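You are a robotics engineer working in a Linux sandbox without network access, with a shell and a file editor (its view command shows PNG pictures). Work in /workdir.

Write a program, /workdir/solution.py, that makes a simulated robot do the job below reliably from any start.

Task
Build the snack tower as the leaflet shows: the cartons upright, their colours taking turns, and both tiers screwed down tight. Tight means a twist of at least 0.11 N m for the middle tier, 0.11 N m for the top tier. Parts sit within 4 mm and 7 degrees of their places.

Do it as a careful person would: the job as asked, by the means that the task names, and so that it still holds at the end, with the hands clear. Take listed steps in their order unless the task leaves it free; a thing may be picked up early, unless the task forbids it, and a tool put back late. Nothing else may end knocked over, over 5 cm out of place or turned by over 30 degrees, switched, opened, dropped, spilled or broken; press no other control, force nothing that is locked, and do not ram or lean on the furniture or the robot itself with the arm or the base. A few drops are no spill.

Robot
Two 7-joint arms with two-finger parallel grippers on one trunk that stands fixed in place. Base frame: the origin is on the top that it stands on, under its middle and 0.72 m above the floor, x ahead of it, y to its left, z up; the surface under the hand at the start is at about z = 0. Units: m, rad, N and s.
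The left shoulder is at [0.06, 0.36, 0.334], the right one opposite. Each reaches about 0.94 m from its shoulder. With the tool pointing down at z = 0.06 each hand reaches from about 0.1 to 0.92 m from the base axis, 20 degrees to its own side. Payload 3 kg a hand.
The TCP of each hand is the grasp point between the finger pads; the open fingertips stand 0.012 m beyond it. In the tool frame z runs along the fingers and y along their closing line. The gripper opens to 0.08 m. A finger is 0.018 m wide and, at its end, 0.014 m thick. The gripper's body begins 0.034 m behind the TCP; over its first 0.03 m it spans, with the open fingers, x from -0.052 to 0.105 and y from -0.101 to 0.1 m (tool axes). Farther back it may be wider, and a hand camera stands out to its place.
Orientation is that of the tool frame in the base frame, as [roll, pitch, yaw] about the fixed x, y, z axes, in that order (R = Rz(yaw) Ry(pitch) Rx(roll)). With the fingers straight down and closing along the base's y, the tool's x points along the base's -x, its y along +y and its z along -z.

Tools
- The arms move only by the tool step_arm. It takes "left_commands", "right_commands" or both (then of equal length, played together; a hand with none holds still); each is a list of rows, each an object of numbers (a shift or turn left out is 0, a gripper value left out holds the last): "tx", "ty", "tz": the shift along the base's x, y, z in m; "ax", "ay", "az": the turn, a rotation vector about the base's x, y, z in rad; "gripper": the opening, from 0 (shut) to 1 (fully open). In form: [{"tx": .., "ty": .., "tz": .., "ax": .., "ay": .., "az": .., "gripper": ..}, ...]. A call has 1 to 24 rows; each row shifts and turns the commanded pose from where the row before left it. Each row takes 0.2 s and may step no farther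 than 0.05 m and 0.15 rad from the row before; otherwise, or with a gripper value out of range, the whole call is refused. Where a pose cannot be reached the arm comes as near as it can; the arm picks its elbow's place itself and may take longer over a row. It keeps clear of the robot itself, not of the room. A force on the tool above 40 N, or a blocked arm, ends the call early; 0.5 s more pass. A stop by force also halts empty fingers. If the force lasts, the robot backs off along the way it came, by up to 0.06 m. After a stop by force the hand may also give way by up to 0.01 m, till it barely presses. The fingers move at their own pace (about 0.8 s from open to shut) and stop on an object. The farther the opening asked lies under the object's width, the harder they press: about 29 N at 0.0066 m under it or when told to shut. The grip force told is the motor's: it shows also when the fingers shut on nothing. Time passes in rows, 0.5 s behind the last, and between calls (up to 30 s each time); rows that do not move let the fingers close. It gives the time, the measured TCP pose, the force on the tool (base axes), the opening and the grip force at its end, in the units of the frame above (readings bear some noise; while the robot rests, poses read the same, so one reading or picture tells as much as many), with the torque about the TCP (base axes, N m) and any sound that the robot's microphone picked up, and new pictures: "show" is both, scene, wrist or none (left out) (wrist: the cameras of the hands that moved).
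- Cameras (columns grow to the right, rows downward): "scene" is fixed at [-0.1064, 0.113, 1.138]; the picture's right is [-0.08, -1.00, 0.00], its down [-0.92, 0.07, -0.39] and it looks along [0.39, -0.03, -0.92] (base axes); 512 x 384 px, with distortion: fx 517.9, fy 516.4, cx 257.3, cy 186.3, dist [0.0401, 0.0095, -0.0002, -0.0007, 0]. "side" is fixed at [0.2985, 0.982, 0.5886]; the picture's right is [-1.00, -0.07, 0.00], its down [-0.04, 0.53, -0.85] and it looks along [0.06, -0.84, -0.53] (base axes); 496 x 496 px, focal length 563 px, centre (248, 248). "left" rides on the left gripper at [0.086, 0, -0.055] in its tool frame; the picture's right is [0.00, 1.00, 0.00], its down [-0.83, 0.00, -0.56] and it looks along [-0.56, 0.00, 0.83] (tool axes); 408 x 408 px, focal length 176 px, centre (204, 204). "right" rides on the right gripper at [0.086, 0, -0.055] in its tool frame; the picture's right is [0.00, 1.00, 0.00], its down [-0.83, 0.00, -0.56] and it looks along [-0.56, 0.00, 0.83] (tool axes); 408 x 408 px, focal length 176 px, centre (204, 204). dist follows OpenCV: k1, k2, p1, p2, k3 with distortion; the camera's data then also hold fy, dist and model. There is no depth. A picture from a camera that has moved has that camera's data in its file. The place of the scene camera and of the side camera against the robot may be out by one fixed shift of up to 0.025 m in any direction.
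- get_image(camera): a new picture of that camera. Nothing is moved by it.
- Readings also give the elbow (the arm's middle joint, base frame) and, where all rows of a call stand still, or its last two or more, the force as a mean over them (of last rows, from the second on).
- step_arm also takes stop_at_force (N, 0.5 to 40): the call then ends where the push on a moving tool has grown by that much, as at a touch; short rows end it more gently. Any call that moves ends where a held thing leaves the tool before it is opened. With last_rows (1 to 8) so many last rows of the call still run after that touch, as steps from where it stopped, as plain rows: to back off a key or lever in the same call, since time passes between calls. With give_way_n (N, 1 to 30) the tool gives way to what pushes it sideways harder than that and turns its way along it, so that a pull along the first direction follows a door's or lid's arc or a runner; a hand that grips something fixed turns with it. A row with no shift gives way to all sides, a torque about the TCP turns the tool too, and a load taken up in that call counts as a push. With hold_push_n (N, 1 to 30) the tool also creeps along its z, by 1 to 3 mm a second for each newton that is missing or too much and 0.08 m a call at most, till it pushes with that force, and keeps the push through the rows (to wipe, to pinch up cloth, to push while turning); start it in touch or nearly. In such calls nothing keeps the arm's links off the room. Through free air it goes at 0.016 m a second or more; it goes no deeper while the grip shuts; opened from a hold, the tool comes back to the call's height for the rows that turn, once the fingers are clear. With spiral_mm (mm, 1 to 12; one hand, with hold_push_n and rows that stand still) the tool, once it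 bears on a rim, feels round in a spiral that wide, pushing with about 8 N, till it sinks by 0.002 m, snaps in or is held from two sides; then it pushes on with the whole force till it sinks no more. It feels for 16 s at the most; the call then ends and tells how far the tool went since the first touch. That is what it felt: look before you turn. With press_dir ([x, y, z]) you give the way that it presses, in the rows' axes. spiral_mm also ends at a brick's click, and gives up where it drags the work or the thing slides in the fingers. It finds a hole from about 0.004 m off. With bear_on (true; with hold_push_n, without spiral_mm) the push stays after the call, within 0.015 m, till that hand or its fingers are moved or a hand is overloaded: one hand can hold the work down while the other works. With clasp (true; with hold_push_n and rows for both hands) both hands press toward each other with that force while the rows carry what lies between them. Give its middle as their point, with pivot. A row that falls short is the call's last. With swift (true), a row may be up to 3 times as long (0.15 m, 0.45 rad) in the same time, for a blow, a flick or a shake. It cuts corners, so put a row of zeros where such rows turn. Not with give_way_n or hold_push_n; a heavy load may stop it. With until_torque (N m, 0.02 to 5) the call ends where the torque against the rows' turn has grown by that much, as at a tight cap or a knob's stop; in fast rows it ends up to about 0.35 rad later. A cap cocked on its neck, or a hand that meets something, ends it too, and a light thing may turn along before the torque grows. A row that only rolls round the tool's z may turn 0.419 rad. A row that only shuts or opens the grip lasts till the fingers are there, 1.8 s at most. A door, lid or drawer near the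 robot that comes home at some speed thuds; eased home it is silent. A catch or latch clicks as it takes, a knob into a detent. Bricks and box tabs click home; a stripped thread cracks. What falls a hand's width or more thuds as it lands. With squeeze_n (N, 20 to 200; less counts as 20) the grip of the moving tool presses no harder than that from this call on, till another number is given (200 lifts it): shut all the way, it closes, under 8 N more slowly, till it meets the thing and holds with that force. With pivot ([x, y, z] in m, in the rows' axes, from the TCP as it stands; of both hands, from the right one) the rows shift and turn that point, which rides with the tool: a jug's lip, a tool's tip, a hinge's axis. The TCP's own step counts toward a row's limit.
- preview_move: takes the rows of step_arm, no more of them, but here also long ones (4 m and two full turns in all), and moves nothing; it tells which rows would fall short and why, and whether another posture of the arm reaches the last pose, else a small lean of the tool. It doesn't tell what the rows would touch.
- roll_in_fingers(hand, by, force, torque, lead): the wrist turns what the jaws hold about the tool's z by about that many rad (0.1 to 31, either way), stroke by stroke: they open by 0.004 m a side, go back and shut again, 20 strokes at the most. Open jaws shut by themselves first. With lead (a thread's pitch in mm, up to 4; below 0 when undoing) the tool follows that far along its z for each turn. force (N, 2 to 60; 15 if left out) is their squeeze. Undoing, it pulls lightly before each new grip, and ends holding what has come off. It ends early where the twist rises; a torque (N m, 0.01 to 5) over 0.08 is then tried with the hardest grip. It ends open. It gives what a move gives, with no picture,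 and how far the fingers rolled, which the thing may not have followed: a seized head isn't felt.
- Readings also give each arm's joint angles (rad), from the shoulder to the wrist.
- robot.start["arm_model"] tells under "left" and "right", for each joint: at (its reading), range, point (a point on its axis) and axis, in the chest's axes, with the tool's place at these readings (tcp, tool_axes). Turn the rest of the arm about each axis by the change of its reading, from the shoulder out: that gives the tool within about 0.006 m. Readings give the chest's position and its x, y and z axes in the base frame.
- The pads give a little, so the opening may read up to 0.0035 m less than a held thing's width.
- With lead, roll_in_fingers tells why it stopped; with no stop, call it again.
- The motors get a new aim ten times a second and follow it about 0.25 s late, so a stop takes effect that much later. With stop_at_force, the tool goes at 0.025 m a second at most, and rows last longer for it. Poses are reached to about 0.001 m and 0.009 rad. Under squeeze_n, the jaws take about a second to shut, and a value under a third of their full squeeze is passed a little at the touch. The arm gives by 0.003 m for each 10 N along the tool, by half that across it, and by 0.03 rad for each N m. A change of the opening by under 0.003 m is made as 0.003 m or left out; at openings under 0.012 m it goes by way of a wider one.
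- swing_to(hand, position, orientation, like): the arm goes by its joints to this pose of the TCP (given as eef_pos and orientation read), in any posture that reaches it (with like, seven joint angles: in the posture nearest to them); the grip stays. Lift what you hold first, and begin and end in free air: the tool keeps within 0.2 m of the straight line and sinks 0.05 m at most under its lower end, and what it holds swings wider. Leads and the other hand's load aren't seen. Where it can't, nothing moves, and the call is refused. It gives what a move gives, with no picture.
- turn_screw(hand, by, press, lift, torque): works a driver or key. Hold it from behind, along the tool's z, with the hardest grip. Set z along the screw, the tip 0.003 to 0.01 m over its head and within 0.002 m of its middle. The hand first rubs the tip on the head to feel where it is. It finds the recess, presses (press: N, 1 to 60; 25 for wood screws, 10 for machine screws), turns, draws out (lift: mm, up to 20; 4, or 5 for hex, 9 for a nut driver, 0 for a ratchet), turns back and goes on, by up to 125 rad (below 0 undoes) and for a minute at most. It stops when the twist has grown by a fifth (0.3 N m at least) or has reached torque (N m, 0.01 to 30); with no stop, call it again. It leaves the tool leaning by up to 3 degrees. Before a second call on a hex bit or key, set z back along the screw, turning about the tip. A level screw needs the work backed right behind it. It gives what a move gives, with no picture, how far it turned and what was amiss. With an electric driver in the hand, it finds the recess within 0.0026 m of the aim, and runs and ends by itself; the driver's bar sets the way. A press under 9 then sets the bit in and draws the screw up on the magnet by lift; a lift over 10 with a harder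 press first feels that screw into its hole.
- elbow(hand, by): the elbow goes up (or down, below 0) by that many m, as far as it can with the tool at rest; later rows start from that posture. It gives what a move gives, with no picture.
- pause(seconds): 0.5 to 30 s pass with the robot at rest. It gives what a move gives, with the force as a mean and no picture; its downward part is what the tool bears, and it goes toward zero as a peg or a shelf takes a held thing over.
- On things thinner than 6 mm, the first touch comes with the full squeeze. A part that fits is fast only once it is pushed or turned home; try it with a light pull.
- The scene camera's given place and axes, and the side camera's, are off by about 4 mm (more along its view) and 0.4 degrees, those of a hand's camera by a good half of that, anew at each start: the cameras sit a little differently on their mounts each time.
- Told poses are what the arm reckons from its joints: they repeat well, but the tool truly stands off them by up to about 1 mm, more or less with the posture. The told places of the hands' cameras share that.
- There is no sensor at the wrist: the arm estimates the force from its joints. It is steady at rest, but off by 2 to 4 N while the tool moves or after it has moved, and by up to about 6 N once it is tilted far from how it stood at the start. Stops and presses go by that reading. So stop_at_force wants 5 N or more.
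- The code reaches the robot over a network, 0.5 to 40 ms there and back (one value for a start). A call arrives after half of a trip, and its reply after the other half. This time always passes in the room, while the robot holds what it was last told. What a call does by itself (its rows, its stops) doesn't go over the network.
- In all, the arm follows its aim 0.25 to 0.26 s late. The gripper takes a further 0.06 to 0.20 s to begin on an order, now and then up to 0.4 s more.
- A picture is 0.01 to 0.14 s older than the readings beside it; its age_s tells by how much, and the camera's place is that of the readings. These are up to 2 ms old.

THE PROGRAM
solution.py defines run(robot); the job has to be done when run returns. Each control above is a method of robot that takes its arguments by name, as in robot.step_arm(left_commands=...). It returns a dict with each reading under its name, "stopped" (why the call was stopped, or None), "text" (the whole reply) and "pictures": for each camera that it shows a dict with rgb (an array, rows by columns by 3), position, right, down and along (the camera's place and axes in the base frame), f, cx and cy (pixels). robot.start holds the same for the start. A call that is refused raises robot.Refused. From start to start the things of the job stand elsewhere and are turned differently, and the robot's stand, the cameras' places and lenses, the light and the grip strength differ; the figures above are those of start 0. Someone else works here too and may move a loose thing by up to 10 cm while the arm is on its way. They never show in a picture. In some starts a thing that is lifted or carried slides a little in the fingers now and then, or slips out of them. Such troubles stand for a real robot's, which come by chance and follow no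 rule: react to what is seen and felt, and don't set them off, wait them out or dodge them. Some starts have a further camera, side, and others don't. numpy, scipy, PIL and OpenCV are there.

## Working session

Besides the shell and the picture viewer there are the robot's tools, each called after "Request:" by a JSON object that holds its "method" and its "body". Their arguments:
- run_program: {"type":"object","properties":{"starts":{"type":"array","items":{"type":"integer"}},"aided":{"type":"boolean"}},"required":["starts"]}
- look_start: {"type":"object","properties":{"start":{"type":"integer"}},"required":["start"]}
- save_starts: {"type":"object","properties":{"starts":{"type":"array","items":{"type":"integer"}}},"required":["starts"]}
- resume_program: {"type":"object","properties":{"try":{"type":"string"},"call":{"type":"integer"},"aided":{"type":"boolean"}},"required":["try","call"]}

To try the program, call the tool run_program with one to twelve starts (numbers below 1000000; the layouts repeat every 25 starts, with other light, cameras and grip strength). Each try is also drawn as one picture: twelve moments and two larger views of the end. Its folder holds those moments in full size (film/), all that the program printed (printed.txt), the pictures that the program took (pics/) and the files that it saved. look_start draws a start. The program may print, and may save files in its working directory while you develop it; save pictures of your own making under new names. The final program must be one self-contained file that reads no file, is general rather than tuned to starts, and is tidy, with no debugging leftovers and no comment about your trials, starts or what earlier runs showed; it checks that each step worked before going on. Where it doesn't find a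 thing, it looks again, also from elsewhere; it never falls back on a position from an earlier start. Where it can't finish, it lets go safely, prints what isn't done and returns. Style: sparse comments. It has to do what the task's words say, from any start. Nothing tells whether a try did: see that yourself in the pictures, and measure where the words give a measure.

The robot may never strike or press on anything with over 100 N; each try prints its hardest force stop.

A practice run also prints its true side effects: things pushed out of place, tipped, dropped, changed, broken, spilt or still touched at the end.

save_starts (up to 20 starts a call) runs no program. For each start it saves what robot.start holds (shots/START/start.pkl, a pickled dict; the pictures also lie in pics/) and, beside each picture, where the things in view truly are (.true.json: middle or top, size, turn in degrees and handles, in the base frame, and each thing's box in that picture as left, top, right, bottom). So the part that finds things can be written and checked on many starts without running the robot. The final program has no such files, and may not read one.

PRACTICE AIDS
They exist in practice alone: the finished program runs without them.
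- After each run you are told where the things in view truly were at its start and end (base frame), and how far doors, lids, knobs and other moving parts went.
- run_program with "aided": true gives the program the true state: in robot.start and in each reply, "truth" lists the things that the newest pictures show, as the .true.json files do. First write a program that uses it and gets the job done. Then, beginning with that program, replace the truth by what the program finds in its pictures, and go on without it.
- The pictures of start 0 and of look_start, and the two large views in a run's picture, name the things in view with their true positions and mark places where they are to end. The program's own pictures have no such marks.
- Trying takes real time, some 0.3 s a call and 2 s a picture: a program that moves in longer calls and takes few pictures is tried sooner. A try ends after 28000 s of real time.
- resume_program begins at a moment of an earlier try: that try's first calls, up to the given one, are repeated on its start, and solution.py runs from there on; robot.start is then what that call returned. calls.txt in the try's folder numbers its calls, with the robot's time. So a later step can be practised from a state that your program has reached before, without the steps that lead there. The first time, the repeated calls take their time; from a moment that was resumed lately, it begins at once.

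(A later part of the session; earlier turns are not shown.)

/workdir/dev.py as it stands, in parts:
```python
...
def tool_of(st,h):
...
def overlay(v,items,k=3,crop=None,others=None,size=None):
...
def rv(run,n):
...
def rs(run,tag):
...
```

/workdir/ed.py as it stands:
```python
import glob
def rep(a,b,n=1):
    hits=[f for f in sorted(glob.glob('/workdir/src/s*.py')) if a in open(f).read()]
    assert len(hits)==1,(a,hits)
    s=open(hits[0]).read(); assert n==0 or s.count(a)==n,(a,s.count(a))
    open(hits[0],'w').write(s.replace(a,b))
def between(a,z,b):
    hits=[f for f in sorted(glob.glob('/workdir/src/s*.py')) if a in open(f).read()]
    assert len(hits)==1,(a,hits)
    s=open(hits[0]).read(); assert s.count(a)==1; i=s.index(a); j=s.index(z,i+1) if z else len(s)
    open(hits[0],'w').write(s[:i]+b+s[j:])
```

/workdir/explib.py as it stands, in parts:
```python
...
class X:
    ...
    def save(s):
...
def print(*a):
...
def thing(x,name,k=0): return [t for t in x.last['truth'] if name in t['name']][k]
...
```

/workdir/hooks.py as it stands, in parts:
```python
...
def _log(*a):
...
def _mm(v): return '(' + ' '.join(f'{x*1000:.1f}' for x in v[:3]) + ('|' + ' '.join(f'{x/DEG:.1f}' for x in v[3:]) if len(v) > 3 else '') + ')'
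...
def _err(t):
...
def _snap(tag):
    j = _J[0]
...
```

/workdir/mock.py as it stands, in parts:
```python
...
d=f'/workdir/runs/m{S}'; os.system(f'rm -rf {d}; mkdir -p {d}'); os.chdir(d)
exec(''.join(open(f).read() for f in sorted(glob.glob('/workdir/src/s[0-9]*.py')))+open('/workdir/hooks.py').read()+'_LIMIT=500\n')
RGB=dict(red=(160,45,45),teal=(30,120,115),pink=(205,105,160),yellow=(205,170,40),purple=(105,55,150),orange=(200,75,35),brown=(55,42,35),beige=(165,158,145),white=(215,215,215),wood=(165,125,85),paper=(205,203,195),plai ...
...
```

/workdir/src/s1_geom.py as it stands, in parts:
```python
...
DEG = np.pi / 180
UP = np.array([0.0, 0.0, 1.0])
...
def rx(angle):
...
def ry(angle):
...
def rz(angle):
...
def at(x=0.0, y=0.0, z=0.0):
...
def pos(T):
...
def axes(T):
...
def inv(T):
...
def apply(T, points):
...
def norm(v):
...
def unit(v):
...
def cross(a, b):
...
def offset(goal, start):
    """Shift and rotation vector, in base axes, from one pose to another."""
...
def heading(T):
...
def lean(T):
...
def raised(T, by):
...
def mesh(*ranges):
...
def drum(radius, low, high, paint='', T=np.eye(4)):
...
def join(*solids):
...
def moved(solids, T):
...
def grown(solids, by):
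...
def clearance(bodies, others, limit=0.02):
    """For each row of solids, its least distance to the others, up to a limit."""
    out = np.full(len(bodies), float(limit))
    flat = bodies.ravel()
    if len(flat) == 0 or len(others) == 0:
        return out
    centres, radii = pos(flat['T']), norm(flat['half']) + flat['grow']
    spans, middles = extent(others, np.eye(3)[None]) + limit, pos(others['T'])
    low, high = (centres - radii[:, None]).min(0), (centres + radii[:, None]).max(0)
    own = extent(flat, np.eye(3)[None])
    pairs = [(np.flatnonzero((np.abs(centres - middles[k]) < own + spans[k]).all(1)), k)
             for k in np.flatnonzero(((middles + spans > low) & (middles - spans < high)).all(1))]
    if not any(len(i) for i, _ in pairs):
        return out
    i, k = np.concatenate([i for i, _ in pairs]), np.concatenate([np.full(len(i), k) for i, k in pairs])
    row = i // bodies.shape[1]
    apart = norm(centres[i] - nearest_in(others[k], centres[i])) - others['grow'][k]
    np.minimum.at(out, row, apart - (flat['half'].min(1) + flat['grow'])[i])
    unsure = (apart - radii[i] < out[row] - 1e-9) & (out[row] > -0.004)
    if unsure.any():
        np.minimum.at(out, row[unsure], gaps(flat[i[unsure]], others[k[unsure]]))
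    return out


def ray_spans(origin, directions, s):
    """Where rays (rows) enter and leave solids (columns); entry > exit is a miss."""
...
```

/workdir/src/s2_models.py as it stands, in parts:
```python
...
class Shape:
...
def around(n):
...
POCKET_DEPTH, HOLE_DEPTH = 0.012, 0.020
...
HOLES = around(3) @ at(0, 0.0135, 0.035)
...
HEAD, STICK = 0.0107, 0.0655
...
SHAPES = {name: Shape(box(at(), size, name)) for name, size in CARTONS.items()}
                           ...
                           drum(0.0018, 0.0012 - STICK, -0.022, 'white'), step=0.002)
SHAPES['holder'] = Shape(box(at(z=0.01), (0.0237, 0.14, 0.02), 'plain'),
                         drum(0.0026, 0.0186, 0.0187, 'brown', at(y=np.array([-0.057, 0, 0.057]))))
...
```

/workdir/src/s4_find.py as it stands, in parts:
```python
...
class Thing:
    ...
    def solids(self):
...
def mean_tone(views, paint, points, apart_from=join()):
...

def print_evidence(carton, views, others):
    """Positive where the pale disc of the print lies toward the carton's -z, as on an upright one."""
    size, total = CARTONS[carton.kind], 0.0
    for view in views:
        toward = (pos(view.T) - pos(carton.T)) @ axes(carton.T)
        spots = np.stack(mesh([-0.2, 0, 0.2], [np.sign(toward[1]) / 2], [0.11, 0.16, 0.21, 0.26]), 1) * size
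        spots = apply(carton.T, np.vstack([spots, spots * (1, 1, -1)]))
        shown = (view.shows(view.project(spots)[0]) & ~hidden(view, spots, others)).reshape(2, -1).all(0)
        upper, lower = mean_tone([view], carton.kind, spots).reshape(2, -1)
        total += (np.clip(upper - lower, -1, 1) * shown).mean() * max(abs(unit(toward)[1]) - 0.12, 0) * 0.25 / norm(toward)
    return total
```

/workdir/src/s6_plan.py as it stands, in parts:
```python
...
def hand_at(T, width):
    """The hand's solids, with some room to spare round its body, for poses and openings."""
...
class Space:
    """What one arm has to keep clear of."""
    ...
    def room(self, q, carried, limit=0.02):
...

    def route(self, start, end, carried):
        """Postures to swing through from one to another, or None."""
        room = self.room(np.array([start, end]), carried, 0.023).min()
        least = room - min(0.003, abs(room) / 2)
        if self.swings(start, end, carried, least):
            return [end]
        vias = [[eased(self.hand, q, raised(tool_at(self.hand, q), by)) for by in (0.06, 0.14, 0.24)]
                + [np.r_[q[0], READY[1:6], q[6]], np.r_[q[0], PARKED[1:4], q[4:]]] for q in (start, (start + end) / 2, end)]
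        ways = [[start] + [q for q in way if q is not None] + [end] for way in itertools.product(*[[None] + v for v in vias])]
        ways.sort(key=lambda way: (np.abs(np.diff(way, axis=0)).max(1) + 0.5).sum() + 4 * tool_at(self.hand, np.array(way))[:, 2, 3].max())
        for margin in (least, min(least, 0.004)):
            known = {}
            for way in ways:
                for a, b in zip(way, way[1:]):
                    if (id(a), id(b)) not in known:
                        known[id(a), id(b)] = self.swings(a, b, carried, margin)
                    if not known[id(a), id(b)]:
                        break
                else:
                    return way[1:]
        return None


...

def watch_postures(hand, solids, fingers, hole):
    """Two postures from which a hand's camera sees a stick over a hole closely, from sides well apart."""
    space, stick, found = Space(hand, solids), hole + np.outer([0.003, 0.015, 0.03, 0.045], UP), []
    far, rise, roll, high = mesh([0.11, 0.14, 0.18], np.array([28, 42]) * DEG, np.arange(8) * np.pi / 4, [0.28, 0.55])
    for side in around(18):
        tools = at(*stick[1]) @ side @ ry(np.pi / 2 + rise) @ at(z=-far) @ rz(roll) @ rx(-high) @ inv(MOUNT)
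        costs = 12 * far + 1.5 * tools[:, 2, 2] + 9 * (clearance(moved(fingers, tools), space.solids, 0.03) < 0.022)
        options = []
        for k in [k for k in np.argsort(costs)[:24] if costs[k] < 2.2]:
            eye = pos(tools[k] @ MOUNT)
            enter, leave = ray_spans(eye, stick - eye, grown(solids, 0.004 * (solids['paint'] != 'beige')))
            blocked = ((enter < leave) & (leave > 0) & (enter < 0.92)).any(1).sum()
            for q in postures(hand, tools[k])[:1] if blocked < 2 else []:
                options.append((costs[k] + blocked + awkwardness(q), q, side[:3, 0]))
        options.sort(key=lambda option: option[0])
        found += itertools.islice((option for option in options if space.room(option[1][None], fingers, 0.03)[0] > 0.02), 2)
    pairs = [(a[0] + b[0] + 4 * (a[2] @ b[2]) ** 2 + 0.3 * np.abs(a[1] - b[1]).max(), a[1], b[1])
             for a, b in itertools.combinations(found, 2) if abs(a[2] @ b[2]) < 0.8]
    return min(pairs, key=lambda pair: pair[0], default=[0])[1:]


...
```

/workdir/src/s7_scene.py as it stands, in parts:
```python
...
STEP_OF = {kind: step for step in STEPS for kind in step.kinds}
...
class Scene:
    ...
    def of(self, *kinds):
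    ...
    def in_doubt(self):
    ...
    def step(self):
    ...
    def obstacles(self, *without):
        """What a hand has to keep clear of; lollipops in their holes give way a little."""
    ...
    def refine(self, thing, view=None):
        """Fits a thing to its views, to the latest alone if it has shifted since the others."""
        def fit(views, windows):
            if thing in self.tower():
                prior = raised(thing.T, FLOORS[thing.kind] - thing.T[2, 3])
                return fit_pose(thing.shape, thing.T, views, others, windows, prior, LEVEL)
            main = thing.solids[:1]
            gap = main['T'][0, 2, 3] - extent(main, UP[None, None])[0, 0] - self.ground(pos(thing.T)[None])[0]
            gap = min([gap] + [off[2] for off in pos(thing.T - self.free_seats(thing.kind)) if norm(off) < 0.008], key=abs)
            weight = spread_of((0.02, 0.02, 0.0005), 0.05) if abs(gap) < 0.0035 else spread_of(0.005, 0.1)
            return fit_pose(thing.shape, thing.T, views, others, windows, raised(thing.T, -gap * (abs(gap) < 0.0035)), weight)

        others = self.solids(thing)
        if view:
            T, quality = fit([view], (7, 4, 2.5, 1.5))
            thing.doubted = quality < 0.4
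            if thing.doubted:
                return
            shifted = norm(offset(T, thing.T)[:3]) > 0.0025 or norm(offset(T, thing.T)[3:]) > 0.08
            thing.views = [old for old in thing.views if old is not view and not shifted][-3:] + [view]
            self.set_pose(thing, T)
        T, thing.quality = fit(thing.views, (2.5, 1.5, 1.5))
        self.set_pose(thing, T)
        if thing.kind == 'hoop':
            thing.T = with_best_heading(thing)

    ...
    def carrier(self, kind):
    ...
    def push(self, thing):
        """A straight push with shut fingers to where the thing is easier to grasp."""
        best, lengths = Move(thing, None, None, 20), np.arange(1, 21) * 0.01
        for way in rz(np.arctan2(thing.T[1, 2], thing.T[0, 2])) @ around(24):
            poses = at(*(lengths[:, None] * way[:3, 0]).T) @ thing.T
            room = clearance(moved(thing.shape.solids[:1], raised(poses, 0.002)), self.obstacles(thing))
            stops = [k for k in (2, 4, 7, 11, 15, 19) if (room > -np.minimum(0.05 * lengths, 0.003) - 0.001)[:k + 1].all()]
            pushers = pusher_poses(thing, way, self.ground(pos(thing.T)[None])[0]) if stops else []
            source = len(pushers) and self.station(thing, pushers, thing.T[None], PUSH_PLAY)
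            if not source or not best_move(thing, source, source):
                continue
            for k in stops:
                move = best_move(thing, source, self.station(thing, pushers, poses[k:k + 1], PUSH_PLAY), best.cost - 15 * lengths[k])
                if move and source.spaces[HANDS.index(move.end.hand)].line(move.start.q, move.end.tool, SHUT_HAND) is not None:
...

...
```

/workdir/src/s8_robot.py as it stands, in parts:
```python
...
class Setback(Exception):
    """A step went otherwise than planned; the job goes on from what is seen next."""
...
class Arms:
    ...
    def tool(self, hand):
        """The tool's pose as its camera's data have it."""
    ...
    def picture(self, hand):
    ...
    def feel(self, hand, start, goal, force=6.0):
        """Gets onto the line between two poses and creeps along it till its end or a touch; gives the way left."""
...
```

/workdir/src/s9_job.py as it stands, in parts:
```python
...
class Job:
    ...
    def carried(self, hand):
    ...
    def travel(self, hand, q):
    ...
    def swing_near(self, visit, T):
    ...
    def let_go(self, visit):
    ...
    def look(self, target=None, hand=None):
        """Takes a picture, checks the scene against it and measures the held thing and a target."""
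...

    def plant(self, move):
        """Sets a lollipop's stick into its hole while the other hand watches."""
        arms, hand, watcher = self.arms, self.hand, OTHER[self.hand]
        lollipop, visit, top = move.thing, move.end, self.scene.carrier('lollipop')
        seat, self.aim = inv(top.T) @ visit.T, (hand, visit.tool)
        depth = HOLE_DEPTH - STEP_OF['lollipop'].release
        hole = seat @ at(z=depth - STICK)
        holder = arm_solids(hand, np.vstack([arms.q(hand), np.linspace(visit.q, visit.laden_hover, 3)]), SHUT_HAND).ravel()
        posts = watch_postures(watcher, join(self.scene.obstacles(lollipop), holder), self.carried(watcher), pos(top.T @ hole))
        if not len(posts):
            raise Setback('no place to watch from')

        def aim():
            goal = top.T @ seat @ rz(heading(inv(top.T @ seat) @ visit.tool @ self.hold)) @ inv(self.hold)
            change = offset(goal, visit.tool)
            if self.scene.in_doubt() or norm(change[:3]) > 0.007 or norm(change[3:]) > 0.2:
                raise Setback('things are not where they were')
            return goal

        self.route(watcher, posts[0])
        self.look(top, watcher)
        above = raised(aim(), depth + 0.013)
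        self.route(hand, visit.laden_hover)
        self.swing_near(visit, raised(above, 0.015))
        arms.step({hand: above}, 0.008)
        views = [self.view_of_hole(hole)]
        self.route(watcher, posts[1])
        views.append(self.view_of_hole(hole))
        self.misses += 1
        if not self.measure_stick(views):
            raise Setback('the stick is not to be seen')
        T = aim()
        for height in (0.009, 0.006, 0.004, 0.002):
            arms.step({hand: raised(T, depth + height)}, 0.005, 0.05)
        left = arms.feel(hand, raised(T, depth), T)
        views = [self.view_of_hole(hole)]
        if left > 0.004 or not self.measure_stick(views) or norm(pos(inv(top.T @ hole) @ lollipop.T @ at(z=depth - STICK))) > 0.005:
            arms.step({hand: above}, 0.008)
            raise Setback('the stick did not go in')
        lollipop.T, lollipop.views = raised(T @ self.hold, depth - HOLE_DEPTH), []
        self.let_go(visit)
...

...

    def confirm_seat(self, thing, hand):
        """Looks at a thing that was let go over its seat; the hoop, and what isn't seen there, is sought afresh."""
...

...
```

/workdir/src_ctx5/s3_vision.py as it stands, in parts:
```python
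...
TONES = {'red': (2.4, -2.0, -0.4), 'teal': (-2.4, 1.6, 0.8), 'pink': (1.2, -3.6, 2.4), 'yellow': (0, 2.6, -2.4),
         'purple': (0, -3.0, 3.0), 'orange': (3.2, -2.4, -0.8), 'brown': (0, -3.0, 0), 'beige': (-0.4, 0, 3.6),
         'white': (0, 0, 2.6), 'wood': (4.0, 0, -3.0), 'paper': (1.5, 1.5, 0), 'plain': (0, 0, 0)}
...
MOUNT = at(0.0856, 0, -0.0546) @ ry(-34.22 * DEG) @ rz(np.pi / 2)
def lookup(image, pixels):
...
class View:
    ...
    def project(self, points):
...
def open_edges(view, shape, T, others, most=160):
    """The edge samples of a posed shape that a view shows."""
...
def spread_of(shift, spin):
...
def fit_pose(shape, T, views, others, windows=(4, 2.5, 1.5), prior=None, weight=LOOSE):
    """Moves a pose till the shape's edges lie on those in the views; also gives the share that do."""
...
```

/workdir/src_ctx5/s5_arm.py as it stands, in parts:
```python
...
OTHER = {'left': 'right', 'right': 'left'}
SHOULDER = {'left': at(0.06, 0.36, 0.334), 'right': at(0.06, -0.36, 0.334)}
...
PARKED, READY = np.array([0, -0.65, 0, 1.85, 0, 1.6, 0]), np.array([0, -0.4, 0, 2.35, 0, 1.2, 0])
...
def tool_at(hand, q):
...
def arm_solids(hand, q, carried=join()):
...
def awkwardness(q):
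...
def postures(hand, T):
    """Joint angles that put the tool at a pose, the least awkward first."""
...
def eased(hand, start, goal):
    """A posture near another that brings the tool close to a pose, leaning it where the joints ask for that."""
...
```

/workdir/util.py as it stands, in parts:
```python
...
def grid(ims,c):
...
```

View /workdir/v/a.png

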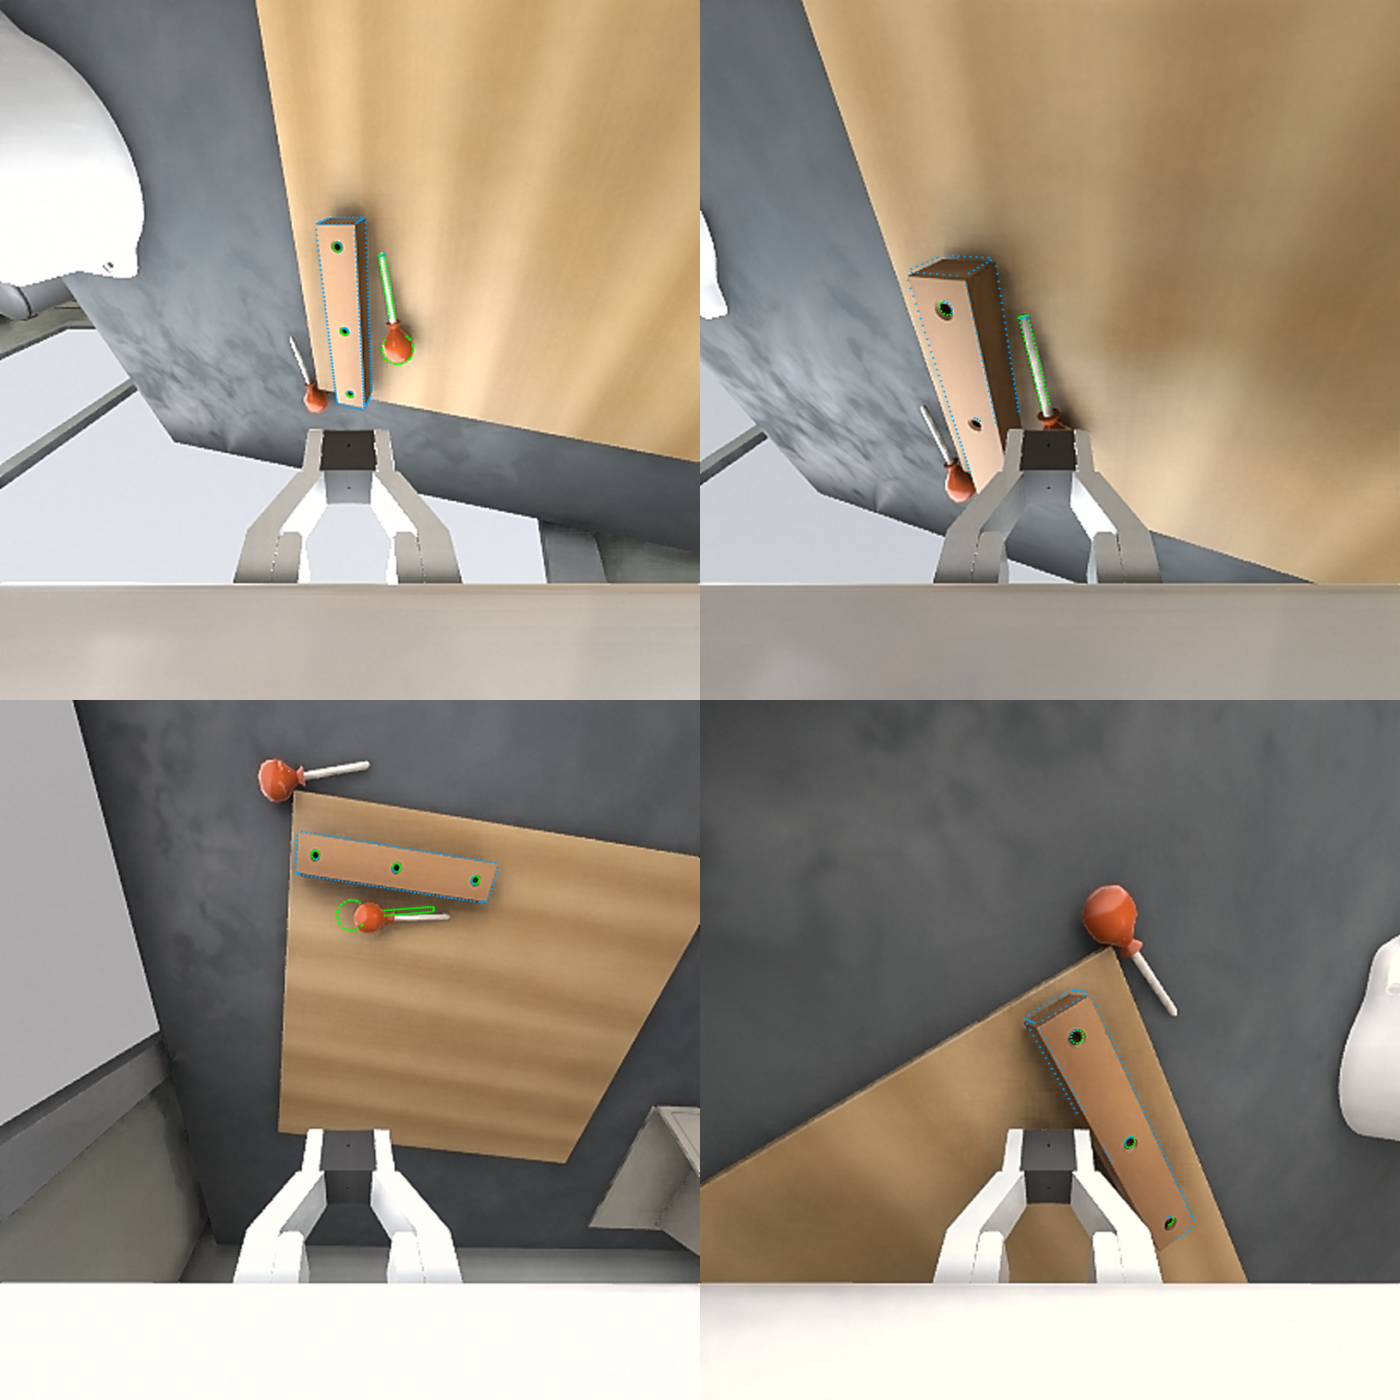

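```bash
cd /workdir && cat > /tmp/e3.py <<'E'
from ed import *
between("    def plant(self, move):","    def confirm_seat(",'''    def plant(self, move):
        """Sets a lollipop's stick into its hole while the other hand watches."""
        arms, hand, watcher = self.arms, self.hand, OTHER[self.hand]
        lollipop, visit, depth = move.thing, move.end, HOLE_DEPTH - STEP_OF['lollipop'].release
        hole, self.aim = pos(raised(visit.T, depth - STICK)), (hand, visit.tool)
        arm = arm_solids(hand, np.linspace(visit.q, visit.laden_hover, 3), hand_at(np.eye(4), visit.opening))
        posts = watch_postures(watcher, self.scene.obstacles(lollipop), arm, self.carried(watcher), hole)
        self.misses += 1
        if not posts:
            raise Setback('no place to watch from')

        def aim():
            goal = visit.T @ rz(heading(inv(visit.T) @ visit.tool @ self.hold)) @ inv(self.hold)
            change = offset(goal, visit.tool)
            if self.scene.in_doubt() or norm(change[:3]) > 0.007 or norm(change[3:]) > 0.2:
                raise Setback('things are not where they were')
            return goal

        self.travel(hand, visit.laden_hover)
        self.route(watcher, posts[0])
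        self.look(hand=watcher)
        above = raised(aim(), depth + 0.012)
        self.swing_near(visit, raised(above, 0.015))
        arms.step({hand: above}, 0.008)
        views = [arms.picture(watcher)[1]]
        self.route(watcher, posts[1])
        views.append(arms.picture(watcher)[1])
        if not all([centre_on_hole(view, hole) for view in views]):
            self.scene.carrier('lollipop').doubted = True
            raise Setback('the hole is not to be seen')
        self.hold = inv(arms.tool(hand)) @ fit_held_lollipop(arms.tool(hand) @ self.hold, views, self.scene.solids(lollipop))
        T = aim()
        for height in (0.008, 0.005, 0.003):
            arms.step({hand: raised(T, depth + height)}, 0.005, 0.05)
        if arms.feel(hand, raised(T, depth), T) > 0.005:
            arms.step({hand: above}, 0.008)
            raise Setback('the stick did not go in')
        lollipop.T, lollipop.views = raised(T @ self.hold, depth - HOLE_DEPTH), []
        self.let_go(visit)
        self.confirm_seat(lollipop, watcher)

''')
between("def watch_postures(","    pairs = [",'''def watch_postures(hand, solids, other_arm, fingers, hole):
    """Two postures from which a hand's camera sees a stick over a hole closely, from sides well apart."""
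    space, found = Space(hand, join(solids, other_arm.ravel())), []
    stick = hole + np.outer([0.001, 0.002, 0.02, 0.035, 0.05], UP)
    blockers = join(grown(solids, 0.006 * (solids['grow'] != 0)), other_arm[1])
    far, rise, roll, high = mesh([0.11, 0.14, 0.18], np.array([20, 34]) * DEG, np.arange(8) * np.pi / 4, [0.28, 0.5])
    for side in around(18):
        tools = at(*stick[3]) @ side @ ry(np.pi / 2 + rise) @ at(z=-far) @ rz(roll) @ rx(-high) @ inv(MOUNT)
        costs = 12 * far + tools[:, 2, 2] - rise + 9 * (clearance(moved(fingers, tools), space.solids, 0.03) < 0.022)
        options = []
        for k in [k for k in np.argsort(costs)[:24] if costs[k] < 2.2]:
            eye = pos(tools[k] @ MOUNT)
            enter, leave = ray_spans(eye, stick - eye, blockers)
            blocked = ((enter < leave) & (leave > 0) & (enter < 0.99)).any(1).sum()
            for q in postures(hand, tools[k])[:1] if blocked < 2 else []:
                options.append((costs[k] + blocked + awkwardness(q), q, side[:3, 0]))
        options.sort(key=lambda option: option[0])
        found += itertools.islice((option for option in options if space.room(option[1][None], fingers, 0.03)[0] > 0.02), 2)
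''')
rep('''def print_evidence(''','''def centre_on_hole(view, hole):
    """Shifts a view so that it shows a hole just where it is taken to be; tells whether it shows one."""
    shifts = np.stack(mesh(*[np.arange(-0.006, 0.0061, 0.00025)] * 2, [0]), 1) @ axes(view.T).T
    inner, outer = (mean_tone([view], 'brown', hole + shifts[:, None] + radius * around(12)[:, :3, 0]) for radius in (0.002, 0.0053))
    contrast = inner.mean(1) - outer.mean(1) - outer.std(1)
    view.T = at(*-shifts[contrast.argmax()]) @ view.T
    return contrast.max() > 0.15


def fit_held_lollipop(T, views, others):
    """Its pose near a guess: the head by its outline, the stick as an even grey band unlike what lies beside it."""
    T = fit_pose(SHAPES['head'], T, views, others, (5, 3, 1.5), weight=spread_of(0.001, 0.1))[0]
    skew, pitch = mesh(*[np.arange(-40, 41, 1.0) * DEG] * 2)
    poses = T @ rx(skew) @ ry(pitch)
    sticks, scores = apply(poses, -np.linspace(0.028, STICK - 0.003, 12)[:, None] * UP), -0.5 * np.hypot(skew, pitch)
    for view in views:
        aside = unit(cross(poses[:, None, :3, 2], sticks - pos(view.T)))
        left, a, b, right = (np.log(lookup(view.rgb, view.project(sticks + by * aside)[0]) + 10)
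                             for by in (-0.003, -0.0008, 0.0008, 0.003))
        edges = np.tanh(5 * norm(left - a)) + np.tanh(5 * norm(right - b)) - np.tanh(3 * norm(a - b))
        scores = scores + (edges / 2 - 1.5 * np.ptp(a + b, axis=2)).mean(1) - 0.5 * (a + b).mean(2).std(1)
    return fit_pose(SHAPES['shaded lollipop'], poses[scores.argmax()], views, others, (1.5, 1), weight=spread_of(0.0007, 0.02))[0]


def print_evidence(''')
rep("SHAPES['holder'] =","""SHAPES['head'] = Shape(SHAPES['lollipop'].solids[:3])
SHAPES['shaded lollipop'] = Shape(SHAPES['head'].solids, drum(0.0018, 0.0012 - STICK, -0.022, 'plain'), step=0.002)
SHAPES['holder'] =""")
rep('''        if view:
            T, quality = fit([view], (7''','''        if view:
            if len(open_edges(view, thing.shape, thing.T, others, 9999)['p']) < 20:
                return
            T, quality = fit([view], (7''')
rep('''        for way in rz(np.arctan2(thing.T[1, 2], thing.T[0, 2])) @ around(24):
''','''        ways = rz(np.arctan2(thing.T[1, 2], thing.T[0, 2])) @ around(24)
        for way in ways[5:20] if thing.kind == 'lollipop' else ways:
''')
E
python - <<'E'
import sys,re; sys.path.insert(0,'/workdir'); exec(open('/tmp/e3.py').read())
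s=open('/workdir/hooks.py').read()
s=re.sub(r"_wrap\(Job, 'measure_stick'.*\n","""_fhl = fit_held_lollipop
def fit_held_lollipop(T, v, o):
    R = _fhl(T, v, o); s = _J[0]; s.held.T = R
    _log(f"  stick {[x.n for x in v]} d{_mm(offset(R, T))} tip{_mm(pos((R - T) @ at(z=-STICK)))} shifts {[_mm(pos(x.T - x.tool @ MOUNT @ s.arms.skew[OTHER[s.hand]])) for x in v]} {_err(s.held)}"); [_snap(f's{x.n}') for x in v]
    return R
""",s)
open('/workdir/hooks.py','w').write(s)
E
export OMP_NUM_THREADS=1; cat > t1.py <<'E'
from dev import *
ims=[]
for ns in ((3,4,5),(24,25,26),(24,25,27)):
    sc=rs('021_start1',ns[0]); V=[rv('021_start1',n) for n in ns[1:]]; top=sc.of('top')[0]
    T=tool_of(V[0].state,'right')@sc.d['hold']; H=pos(top.T@HOLES); hole=H[norm(H-pos(T)).argmin()]
    for v in V: b=v.T.copy(); print(centre_on_hole(v,hole),(pos(v.T-b)*1000).round(1))
    if ns[2]==27: V=V[:1]
    for P in (np.eye(4),rx(.3),ry(-.4)@at(.002,0,0),rx(-.2)@ry(.2)):
        t=time.time(); R=fit_held_lollipop(T@P,V,sc.solids(sc.held)); print(round(time.time()-t,2),(pos(R-T)*1000).round(1),((pos(R@at(z=-STICK))-hole)*1000).round(1),lean(R)/DEG)
    for v in V:
        im=overlay(v,[(SHAPES['shaded lollipop'],R)],3,others=sc.solids(sc.held))
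        for p in v.project(hole+.0039*around(16)[:,:3,0])[0]: cv2.circle(im,tuple(np.round((p+.5)*3-.5).astype(int)),1,(255,255,0),-1)
        c=v.project(hole[None]+.035*UP)[0][0]*3; a=np.clip(c-230,0,1224-460).astype(int); ims.append(im[a[1]:a[1]+460,a[0]:a[0]+460])
save('a',grid(ims[:4],4),.85)
E
python t1.py
```

```text
True [-0.7  0.1  0.1]
True [0.7 0.4 1.2]
0.08 [ 0.1  0.5 -0.9] [ 23.8 -20.9  20.2] 27.803633988571004
0.07 [ 0.1  0.9 -0.2] [-0.9 -1.1 13.3] 1.9766584015655664
0.07 [-0.4  2.6 -0.5] [-0.6 -1.5 13.1] 2.8795117810092266
0.07 [-0.1  0.7 -0.9] [ 15.8 -14.2  15.8] 18.097727733868297
True [-0.6  0.2  0.5]
True [ 0.2 -0.5  0.1]
0.09 [-1.   0.5 -1.3] [-2.   0.7 12.6] 2.427720110112131
0.09 [-1.   0.6 -1.3] [-2.   0.7 12.6] 2.4407223963070823
0.08 [-0.9  1.5 -0.9] [-2.   0.4 13. ] 2.27227817911847
0.09 [-1.   0.6 -1.2] [-2.   0.7 12.7] 2.34225478590396
True [-0.6  0.2  0.5]
True [-0.4  0.4  0. ]
0.04 [-1.   0.8 -1.3] [-3.1 -7.5 13. ] 7.017674763875863
0.04 [-1.   0.8 -1.3] [-3.2 -7.6 13.1] 7.186252644571088
0.04 [-0.8  1.6 -0.9] [-3.1 -7.1 13.5] 7.4110525032653465
0.04 [-1.1  0.8 -1.2] [-3.  -6.8 13. ] 6.4068156540106145
```

View /workdir/v/a.png

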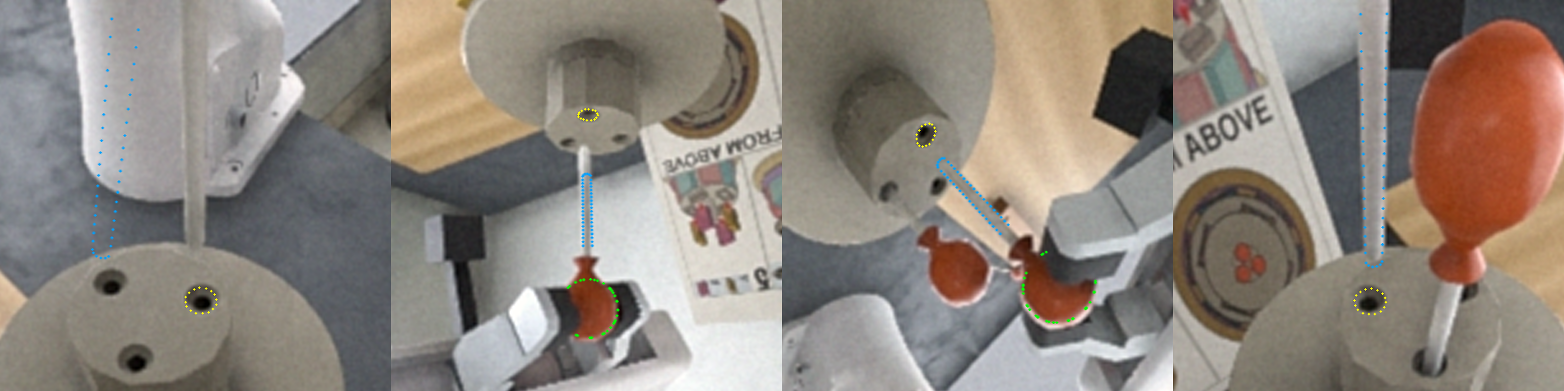

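```bash
cd /workdir && cat > /tmp/e4.py <<'E'
from ed import *
between("def fit_held_lollipop(","def print_evidence(",'''def fit_held_lollipop(T, views, others):
    """Its pose near a guess: the head by its outline, then the way in which an orange neck and a grey band leave it."""
    T = fit_pose(SHAPES['head'], T, views, others, (5, 3, 1.5), weight=spread_of(0.001, 0.1))[0]
    skew, pitch = mesh(*[np.arange(-40, 41) * DEG] * 2)
    poses, scores = T @ rx(skew) @ ry(pitch), -0.7 * np.hypot(skew, pitch)
    lines = apply(poses, -np.outer(np.r_[0.017, 0.02, 0.022, np.linspace(0.028, STICK - 0.003, 12)], UP))
    for view in views:
        aside = unit(cross(poses[:, None, :3, 2], lines - pos(view.T)))
        left, a, b, right = (np.log(lookup(view.rgb, view.project(lines + by * aside)[0]) + 10)
                             for by in (-0.0033, -0.0007, 0.0007, 0.0033))
        orange = np.clip(np.minimum(a @ TONES['orange'], b @ TONES['orange']) / 2, 0, 1)
        band = (np.tanh(5 * norm(left - a)) + np.tanh(5 * norm(right - b)) - np.tanh(2 * norm(a - b))) / 2
        scores = scores + orange[:, :3].mean(1) + (band - orange)[:, 3:].mean(1)
    return fit_pose(SHAPES['shaded lollipop'], poses[scores.argmax()], views, others, (2, 1.5, 1), weight=spread_of(0.001, 0.03))[0]


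''')
E
python -c "
import sys; sys.path.insert(0,'/workdir'); exec(open('/tmp/e4.py').read())"; export OMP_NUM_THREADS=1; python t1.py; (timeout 560 python mock.py 1 & timeout 560 python mock.py 14; wait);  grep -h SETBACK runs/m{1,14}/out.txt | sort | uniq -c;  grep -h stick runs/m{1,14}/out.txt | cut -c1-180
```

```text
True [-0.7  0.1  0.1]
True [0.7 0.4 1.2]
0.07 [ 0.2  0.2 -1.4] [ 19.4 -16.7  16.7] 21.64771643686573
0.07 [ 0.5  0.8 -0.4] [ 19.1 -17.2  17.8] 21.95068989996533
0.07 [-0.5  1.7 -0.6] [ 17.5 -15.6  17.2] 21.059679888015093
0.08 [ 0.1  0.9 -0.6] [ 19.4 -17.3  17.9] 22.51679758092247
True [-0.6  0.2  0.5]
True [ 0.2 -0.5  0.1]
0.08 [-1.   1.3 -1. ] [-3.  -7.7 13.4] 7.488762976992925
0.07 [-1.   1.1 -1.1] [-3.2 -8.  13.3] 7.698937691853134
0.08 [-0.9  1.7 -0.9] [-3.1 -7.7 13.6] 7.88795212435657
0.08 [-1.1  1.2 -1.1] [-3.1 -8.  13.3] 7.734105836436253
True [-0.6  0.2  0.5]
True [-0.4  0.4  0. ]
0.03 [-1.1  0.8 -1.3] [-3.3 -9.  13.2] 8.266261727540968
0.04 [-1.   0.8 -1.2] [ -4.  -12.6  13.9] 11.514578551072887
0.03 [-0.8  1.5 -0.9] [-3.4 -9.3 13.8] 9.254314972002112
0.03 [-1.1  0.8 -1.2] [-3.4 -9.1 13.3] 8.362166976899296
The snack tower is built.
14 0 left: [] turned [19, 19] calls 351 setbacks 2 aside 0 push 1 ['HIT base', 'HIT middle', 'HIT top'] 50s
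The snack tower is built.
1 0 left: [] turned [19, 19] calls 417 setbacks 9 aside 1 push 4 ['HIT base', 'HIT parts board', 'HIT middle', 'HIT top'] 70s
      5 SETBACK no free way
      6 SETBACK things are not where they were
  stick [134, 135] d(0.4 -1.1 0.8|0.3 0.0 0.0) tip(0.3 -0.7 0.8) shifts ['(-0.0 -1.0 0.3)', '(0.1 -0.7 0.8)'] err(0.3 -0.9 0.7) tilt 0.3/0
  stick [151, 152] d(0.3 0.2 1.0|0.2 -0.2 -0.0) tip(0.5 0.4 1.0) shifts ['(0.1 -0.5 -0.0)', '(0.5 -0.3 0.9)'] err(0.5 -0.2 0.8) tilt 0.3/0
  stick [165, 166] d(0.8 -0.2 0.0|-0.0 0.3 -0.0) tip(0.5 -0.3 0.0) shifts ['(-0.3 -0.1 0.2)', '(-0.3 -0.5 -0.0)'] err(0.1 -0.5 0.1) tilt 0.3/0
  stick [114, 115] d(-0.1 0.4 0.3|1.0 0.4 0.0) tip(-0.5 1.6 0.3) shifts ['(-0.8 0.3 0.2)', '(0.2 0.0 0.2)'] err(-0.2 0.7 0.3) tilt 1.1/1
  stick [121, 122] d(0.2 0.1 0.5|1.0 0.0 -0.0) tip(0.1 1.2 0.5) shifts ['(-0.4 0.1 0.4)', '(0.2 0.0 0.2)'] err(0.2 0.3 0.4) tilt 1.0/1
  stick [131, 132] d(-0.2 0.4 0.4|-0.2 0.3 -0.0) tip(-0.5 0.2 0.4) shifts ['(-0.4 0.1 0.3)', '(-0.3 -0.4 0.2)'] err(-0.3 0.2 0.4) tilt 0.3/0
```

```bash
cd /workdir && cat > /tmp/e4.py <<'E'
from ed import *
between("def fit_held_lollipop(","def print_evidence(",'''def fit_held_lollipop(T, views, others):
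    """Its pose near a guess: the head by its outline, the stick as a grey band unlike what lies on either side."""
    T = fit_pose(SHAPES['head'], T, views, others, (5, 3, 1.5), weight=spread_of(0.001, 0.1))[0]
    x, y, skew, pitch = mesh(*[[-0.0015, 0, 0.0015]] * 2, *[np.arange(-36, 37, 1.5) * DEG] * 2)
    poses, scores = T @ at(x, y) @ rx(skew) @ ry(pitch), -0.5 * np.hypot(skew, pitch) - 30 * np.hypot(x, y)
    lines = apply(poses, -np.outer(np.linspace(0.028, STICK - 0.003, 12), UP))
    for view in views:
        aside = unit(cross(poses[:, None, :3, 2], lines - pos(view.T)))
        left, a, b, right = (np.log(lookup(view.rgb, view.project(lines + by * aside)[0]) + 10)
                             for by in (-0.003, -0.0007, 0.0007, 0.003))
        band = np.tanh(6 * np.minimum(norm(left - a), norm(right - b))) * np.exp(-(np.ptp(a + b, axis=2) / 0.4) ** 2)
        scores += np.sqrt((band * np.exp(-(norm(a - b) / 0.5) ** 2)).mean(1) + 0.05)
    return fit_pose(SHAPES['shaded lollipop'], poses[scores.argmax()], views, others, (2, 1.5, 1), weight=spread_of(0.001, 0.03))[0]


''')
E
python -c "
import sys; sys.path.insert(0,'/workdir'); exec(open('/tmp/e4.py').read())"; export OMP_NUM_THREADS=1; python t1.py; grep -B3 -A1 "SETBACK no free" runs/m{1,14}/out.txt | cut -c1-190 | head -30;  grep -B2 "SETBACK things" runs/m{1,14}/out.txt | grep look| cut -c1-200 | head -30
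```

```text
True [-0.7  0.1  0.1]
True [0.7 0.4 1.2]
0.24 [-0.4  0.6 -0.8] [-0.3 -1.1 12.7] 1.026134234979826
0.2 [ 0.9  2.1 -0.7] [-1.5 -1.7 12.9] 3.801488726280495
0.19 [-0.4  2.5 -0.4] [-0.9 -1.6 13.2] 2.9611545504444416
0.23 [ 0.3 -1.4 -0.8] [ 19.2 -16.3  16.7] 20.15618251406621
True [-0.6  0.2  0.5]
True [ 0.2 -0.5  0.1]
0.24 [-1.3 -0.3 -1.6] [-1.8  1.2 12.3] 2.8700216029178236
0.25 [-1.   0.5 -1.3] [-2.   0.7 12.6] 2.3937808259904774
0.28 [-1.   1.1 -1.1] [-2.   0.5 12.8] 2.1625167405605645
0.25 [-1.3 -0.1 -1.5] [-1.9  0.9 12.4] 2.561039482299761
True [-0.6  0.2  0.5]
True [-0.4  0.4  0. ]
0.12 [-1.1  0.7 -1.3] [-2.9 -6.2 12.9] 5.823907288032276
0.11 [-1.   0.8 -1.3] [ -4.4 -14.8  14.4] 13.456608806331362
0.11 [-0.9  1.7 -0.8] [-17.5  23.4  19.8] 26.396563681857586
0.12 [-1.1  0.8 -1.2] [-3.  -6.7 13. ] 6.292838211947488
runs/m1/out.txt-  look v131 0.2s hold q0.91 (-0.0 -0.0 0.0|0.0 -0.0 0.0) err(-0.1 -0.0 -0.1) tilt 0.3/0;
runs/m1/out.txt-   433 303 swin r dq 0.00 e(0.0 0.0 0.0) q[-0.1  0.1  0.4  2.4  1.   1.8  1. ] z307.0 w19.7 
runs/m1/out.txt-   434 304 step r n2 by(-0.0 0.0 -15.0|-0.0 0.0 -0.0) e(-0.0 -0.0 0.0|-0.0 -0.0 -0.0) F[0, 0, 0] Tz 0 z292.0 w19.7 
runs/m1/out.txt:SETBACK no free way
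runs/m1/out.txt- PUT seat lollipop[ 0.324 -0.084  0.396] lean 0 -> [ 0.324 -0.084  0.266] lean 0 right cost 2.2 w21 tilt 83 [0.0s]
--
runs/m1/out.txt-  look v160 0.2s hold q0.90 (-0.0 0.0 0.0|-0.0 0.0 0.0) err(-0.2 -0.6 0.0) tilt 0.9/1;
runs/m1/out.txt-   540 381 swin r dq 0.00 e(0.0 0.0 0.0) q[ 0.3 -0.7  0.2  2.9  1.1  1.  -1.4] z310.5 w19.7 
runs/m1/out.txt-   541 382 step r n2 by(-0.0 -0.0 -15.0|0.0 0.0 0.0) e(-0.0 -0.0 0.0|-0.0 -0.0 -0.0) F[0, 0, 0] Tz 0 z295.5 w19.7 
runs/m1/out.txt:SETBACK no free way
runs/m1/out.txt- PUT seat lollipop[ 0.327 -0.107  0.396] lean 1 -> [ 0.327 -0.107  0.266] lean 0 right cost 1.7 w21 tilt 46 [0.0s]
--
runs/m1/out.txt-  look v162 0.2s hold q0.90 (-0.0 0.0 0.0|-0.0 0.0 0.0) err(-0.2 -0.6 0.0) tilt 0.9/1;
runs/m1/out.txt-   554 393 swin r dq 0.00 e(0.0 0.0 0.0) q[ 0.3 -0.7  0.2  2.9  1.1  1.  -1.4] z310.5 w19.7 
runs/m1/out.txt-   555 394 step r n2 by(-0.0 -0.0 -15.0|0.0 0.0 0.0) e(-0.0 -0.0 0.0|-0.0 -0.0 -0.0) F[0, 0, 0] Tz 0 z295.5 w19.7 
runs/m1/out.txt:SETBACK no free way
runs/m1/out.txt- PUT seat lollipop[ 0.327 -0.107  0.396] lean 1 -> [ 0.327 -0.107  0.266] lean 0 right cost 1.8 w21 tilt 46 [0.0s]
--
runs/m14/out.txt-  look v119 0.1s hold q0.84 (-0.0 0.0 -0.0|-0.0 -0.0 -0.0) err(-0.1 -0.1 0.3) tilt 92.1/91;
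runs/m14/out.txt- PUT seat lollipop[ 0.378 -0.407  0.134] lean 92 -> [ 0.355 -0.001  0.266] lean 0 right cost 1.0 w21 tilt 72 [0.0s]
runs/m14/out.txt-   417 299 swin r dq 0.00 e(0.0 0.0 0.0) q[ 1.4 -0.5 -0.8  2.6  1.2  0.9  1.1] z397.5 w19.7 
runs/m14/out.txt:SETBACK no free way
runs/m14/out.txt- PUT seat lollipop[ 0.378 -0.407  0.134] lean 92 -> [ 0.355 -0.001  0.266] lean 0 right cost 1.5 w21 tilt 72 [0.0s]
runs/m14/out.txt-   418 300 swin r dq 0.00 e(0.0 0.0 0.0) q[-0.1 -0.1  0.6  2.2  1.1  1.7  0.9] z397.6 w19.7 
runs/m14/out.txt:SETBACK no free way
runs/m14/out.txt- PUT seat lollipop[ 0.378 -0.407  0.134] lean 92 -> [ 0.331 -0.003  0.266] lean 0 right cost 1.6 w21 tilt 72 [0.0s]
runs/m1/out.txt-  look v118 0.1s lollipop q0.96 d(0.2 -0.1 0.0|-0.1 0.0 0.3) err(0.0 -0.1 -0.0) tilt 83.3/83; DOUBT lollipop[ 0.24 -0.5   0.01]
runs/m1/out.txt-  look v121 0.1s lollipop q0.94 d(0.0 0.1 0.2|-0.5 -0.1 0.1) err(0.0 -0.0 -0.1) tilt 82.8/83; DOUBT lollipop[ 0.24 -0.5   0.01]
runs/m1/out.txt-  look v129 0.2s hold q0.91 (-0.0 -0.0 0.0|0.0 -0.0 0.0) err(-0.1 0.0 -0.1) tilt 0.7/1; DOUBT red[ 0.32 -0.03  0.06]
runs/m1/out.txt-  look v137 0.1s lollipop q0.62 d(0.0 0.0 0.0|0.0 0.0 0.0) err(-13.7 -7.7 -9.4) tilt 71.8/74; DOUBT lollipop[ 0.24 -0.5   0.01]
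runs/m1/out.txt-  look v140 0.1s lollipop q0.62 d(0.0 0.0 0.0|0.0 0.0 0.0) err(-13.7 -7.7 -9.4) tilt 71.8/74; DOUBT lollipop[ 0.24 -0.5   0.01]
runs/m1/out.txt-  look v143 0.1s lollipop q0.80 d(12.9 6.1 4.8|-1.0 2.5 1.0) err(-1.1 -2.2 -3.4) tilt 74.4/74;
```

```bash
cd /workdir && cat > /tmp/e5.py <<'E'
from ed import *
between("        vias = [[eased(","        ways = [[start]",'''        vias = [self.retreats(q) for q in (start, (start + end) / 2, end)]
''')
rep('''    def route(self, start, end, carried):''','''    def retreats(self, q):
        T = tool_at(self.hand, q)
        home = unit(pos(SHOULDER[self.hand] - T) * (0.5, 1, 0))
        shifts = 0.06 * UP, 0.14 * UP, 0.24 * UP, 0.06 * UP + 0.13 * home
        folded = np.r_[q[0], READY[1:6], q[6]], np.r_[q[0], PARKED[1:4], q[4:]], np.r_[PARKED[:4], q[4:]]
        return [eased(self.hand, q, at(*shift) @ T) for shift in shifts] + list(folded)

    def route(self, start, end, carried):''')
E
python -c "
import sys; sys.path.insert(0,'/workdir'); exec(open('/tmp/e5.py').read())"; export OMP_NUM_THREADS=1; cat > ma.sh <<'E'
#!/bin/bash
# ma.sh seed layouts...
export OMP_NUM_THREADS=1; cd /workdir; s=$1; shift
echo "$@" | tr ' ' '\n' | xargs -P2 -I{} sh -c "timeout 560 python mock.py {} $s | tail -1 | sed \"s/'HIT \(base\|middle\|top\|parts board\)',\? \?//g; s/'//g\""
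for l in "$@"; do echo -n "$l: "; grep -h 'SETBACK\|CRASH' runs/m$l/out.txt | cut -c8-40 | sort | uniq -c | tr -s ' \n' ' '; echo; done
E
chmod +x ma.sh; ./ma.sh 0 1 14 2 8 12 5 6 7
```

```text
14 0 left: [] turned [19, 19] calls 367 setbacks 0 aside 1 push 1 [] 52s
1 0 left: [] turned [19, 19] calls 391 setbacks 7 aside 1 push 4 [] 68s
8 0 left: [] turned [19, 19] calls 350 setbacks 0 aside 0 push 2 [] 54s
2 0 left: [top, yellow, lollipop, lollipop, lollipop, yellow] turned [19, 0] calls 408 setbacks 21 aside 4 push 2 [FELL yellow] 87s
12 0 left: [lollipop] turned [19, 19] calls 472 setbacks 1 aside 1 push 1 [] 132s
5 0 left: [top, pink, pink, yellow, yellow, lollipop, lollipop, lollipop] turned [19, 0] calls 546 setbacks 58 aside 4 push 0 [LIMIT, FELL yellow, FELL pink, HIT carton board] 117s
7 0 left: [] turned [19, 19] calls 378 setbacks 1 aside 3 push 0 [] 54s
6 0 left: [lollipop, lollipop] turned [19, 19] calls 446 setbacks 14 aside 5 push 1 [HIT lollipop, ] 97s
1:  7 things are not where they were 
14: 
2:  21 things are not where they were 
8: 
12:  1 no free way 
5:  58 things are not where they were 
6:  14 things are not where they were 
7:  1 no free way 
```

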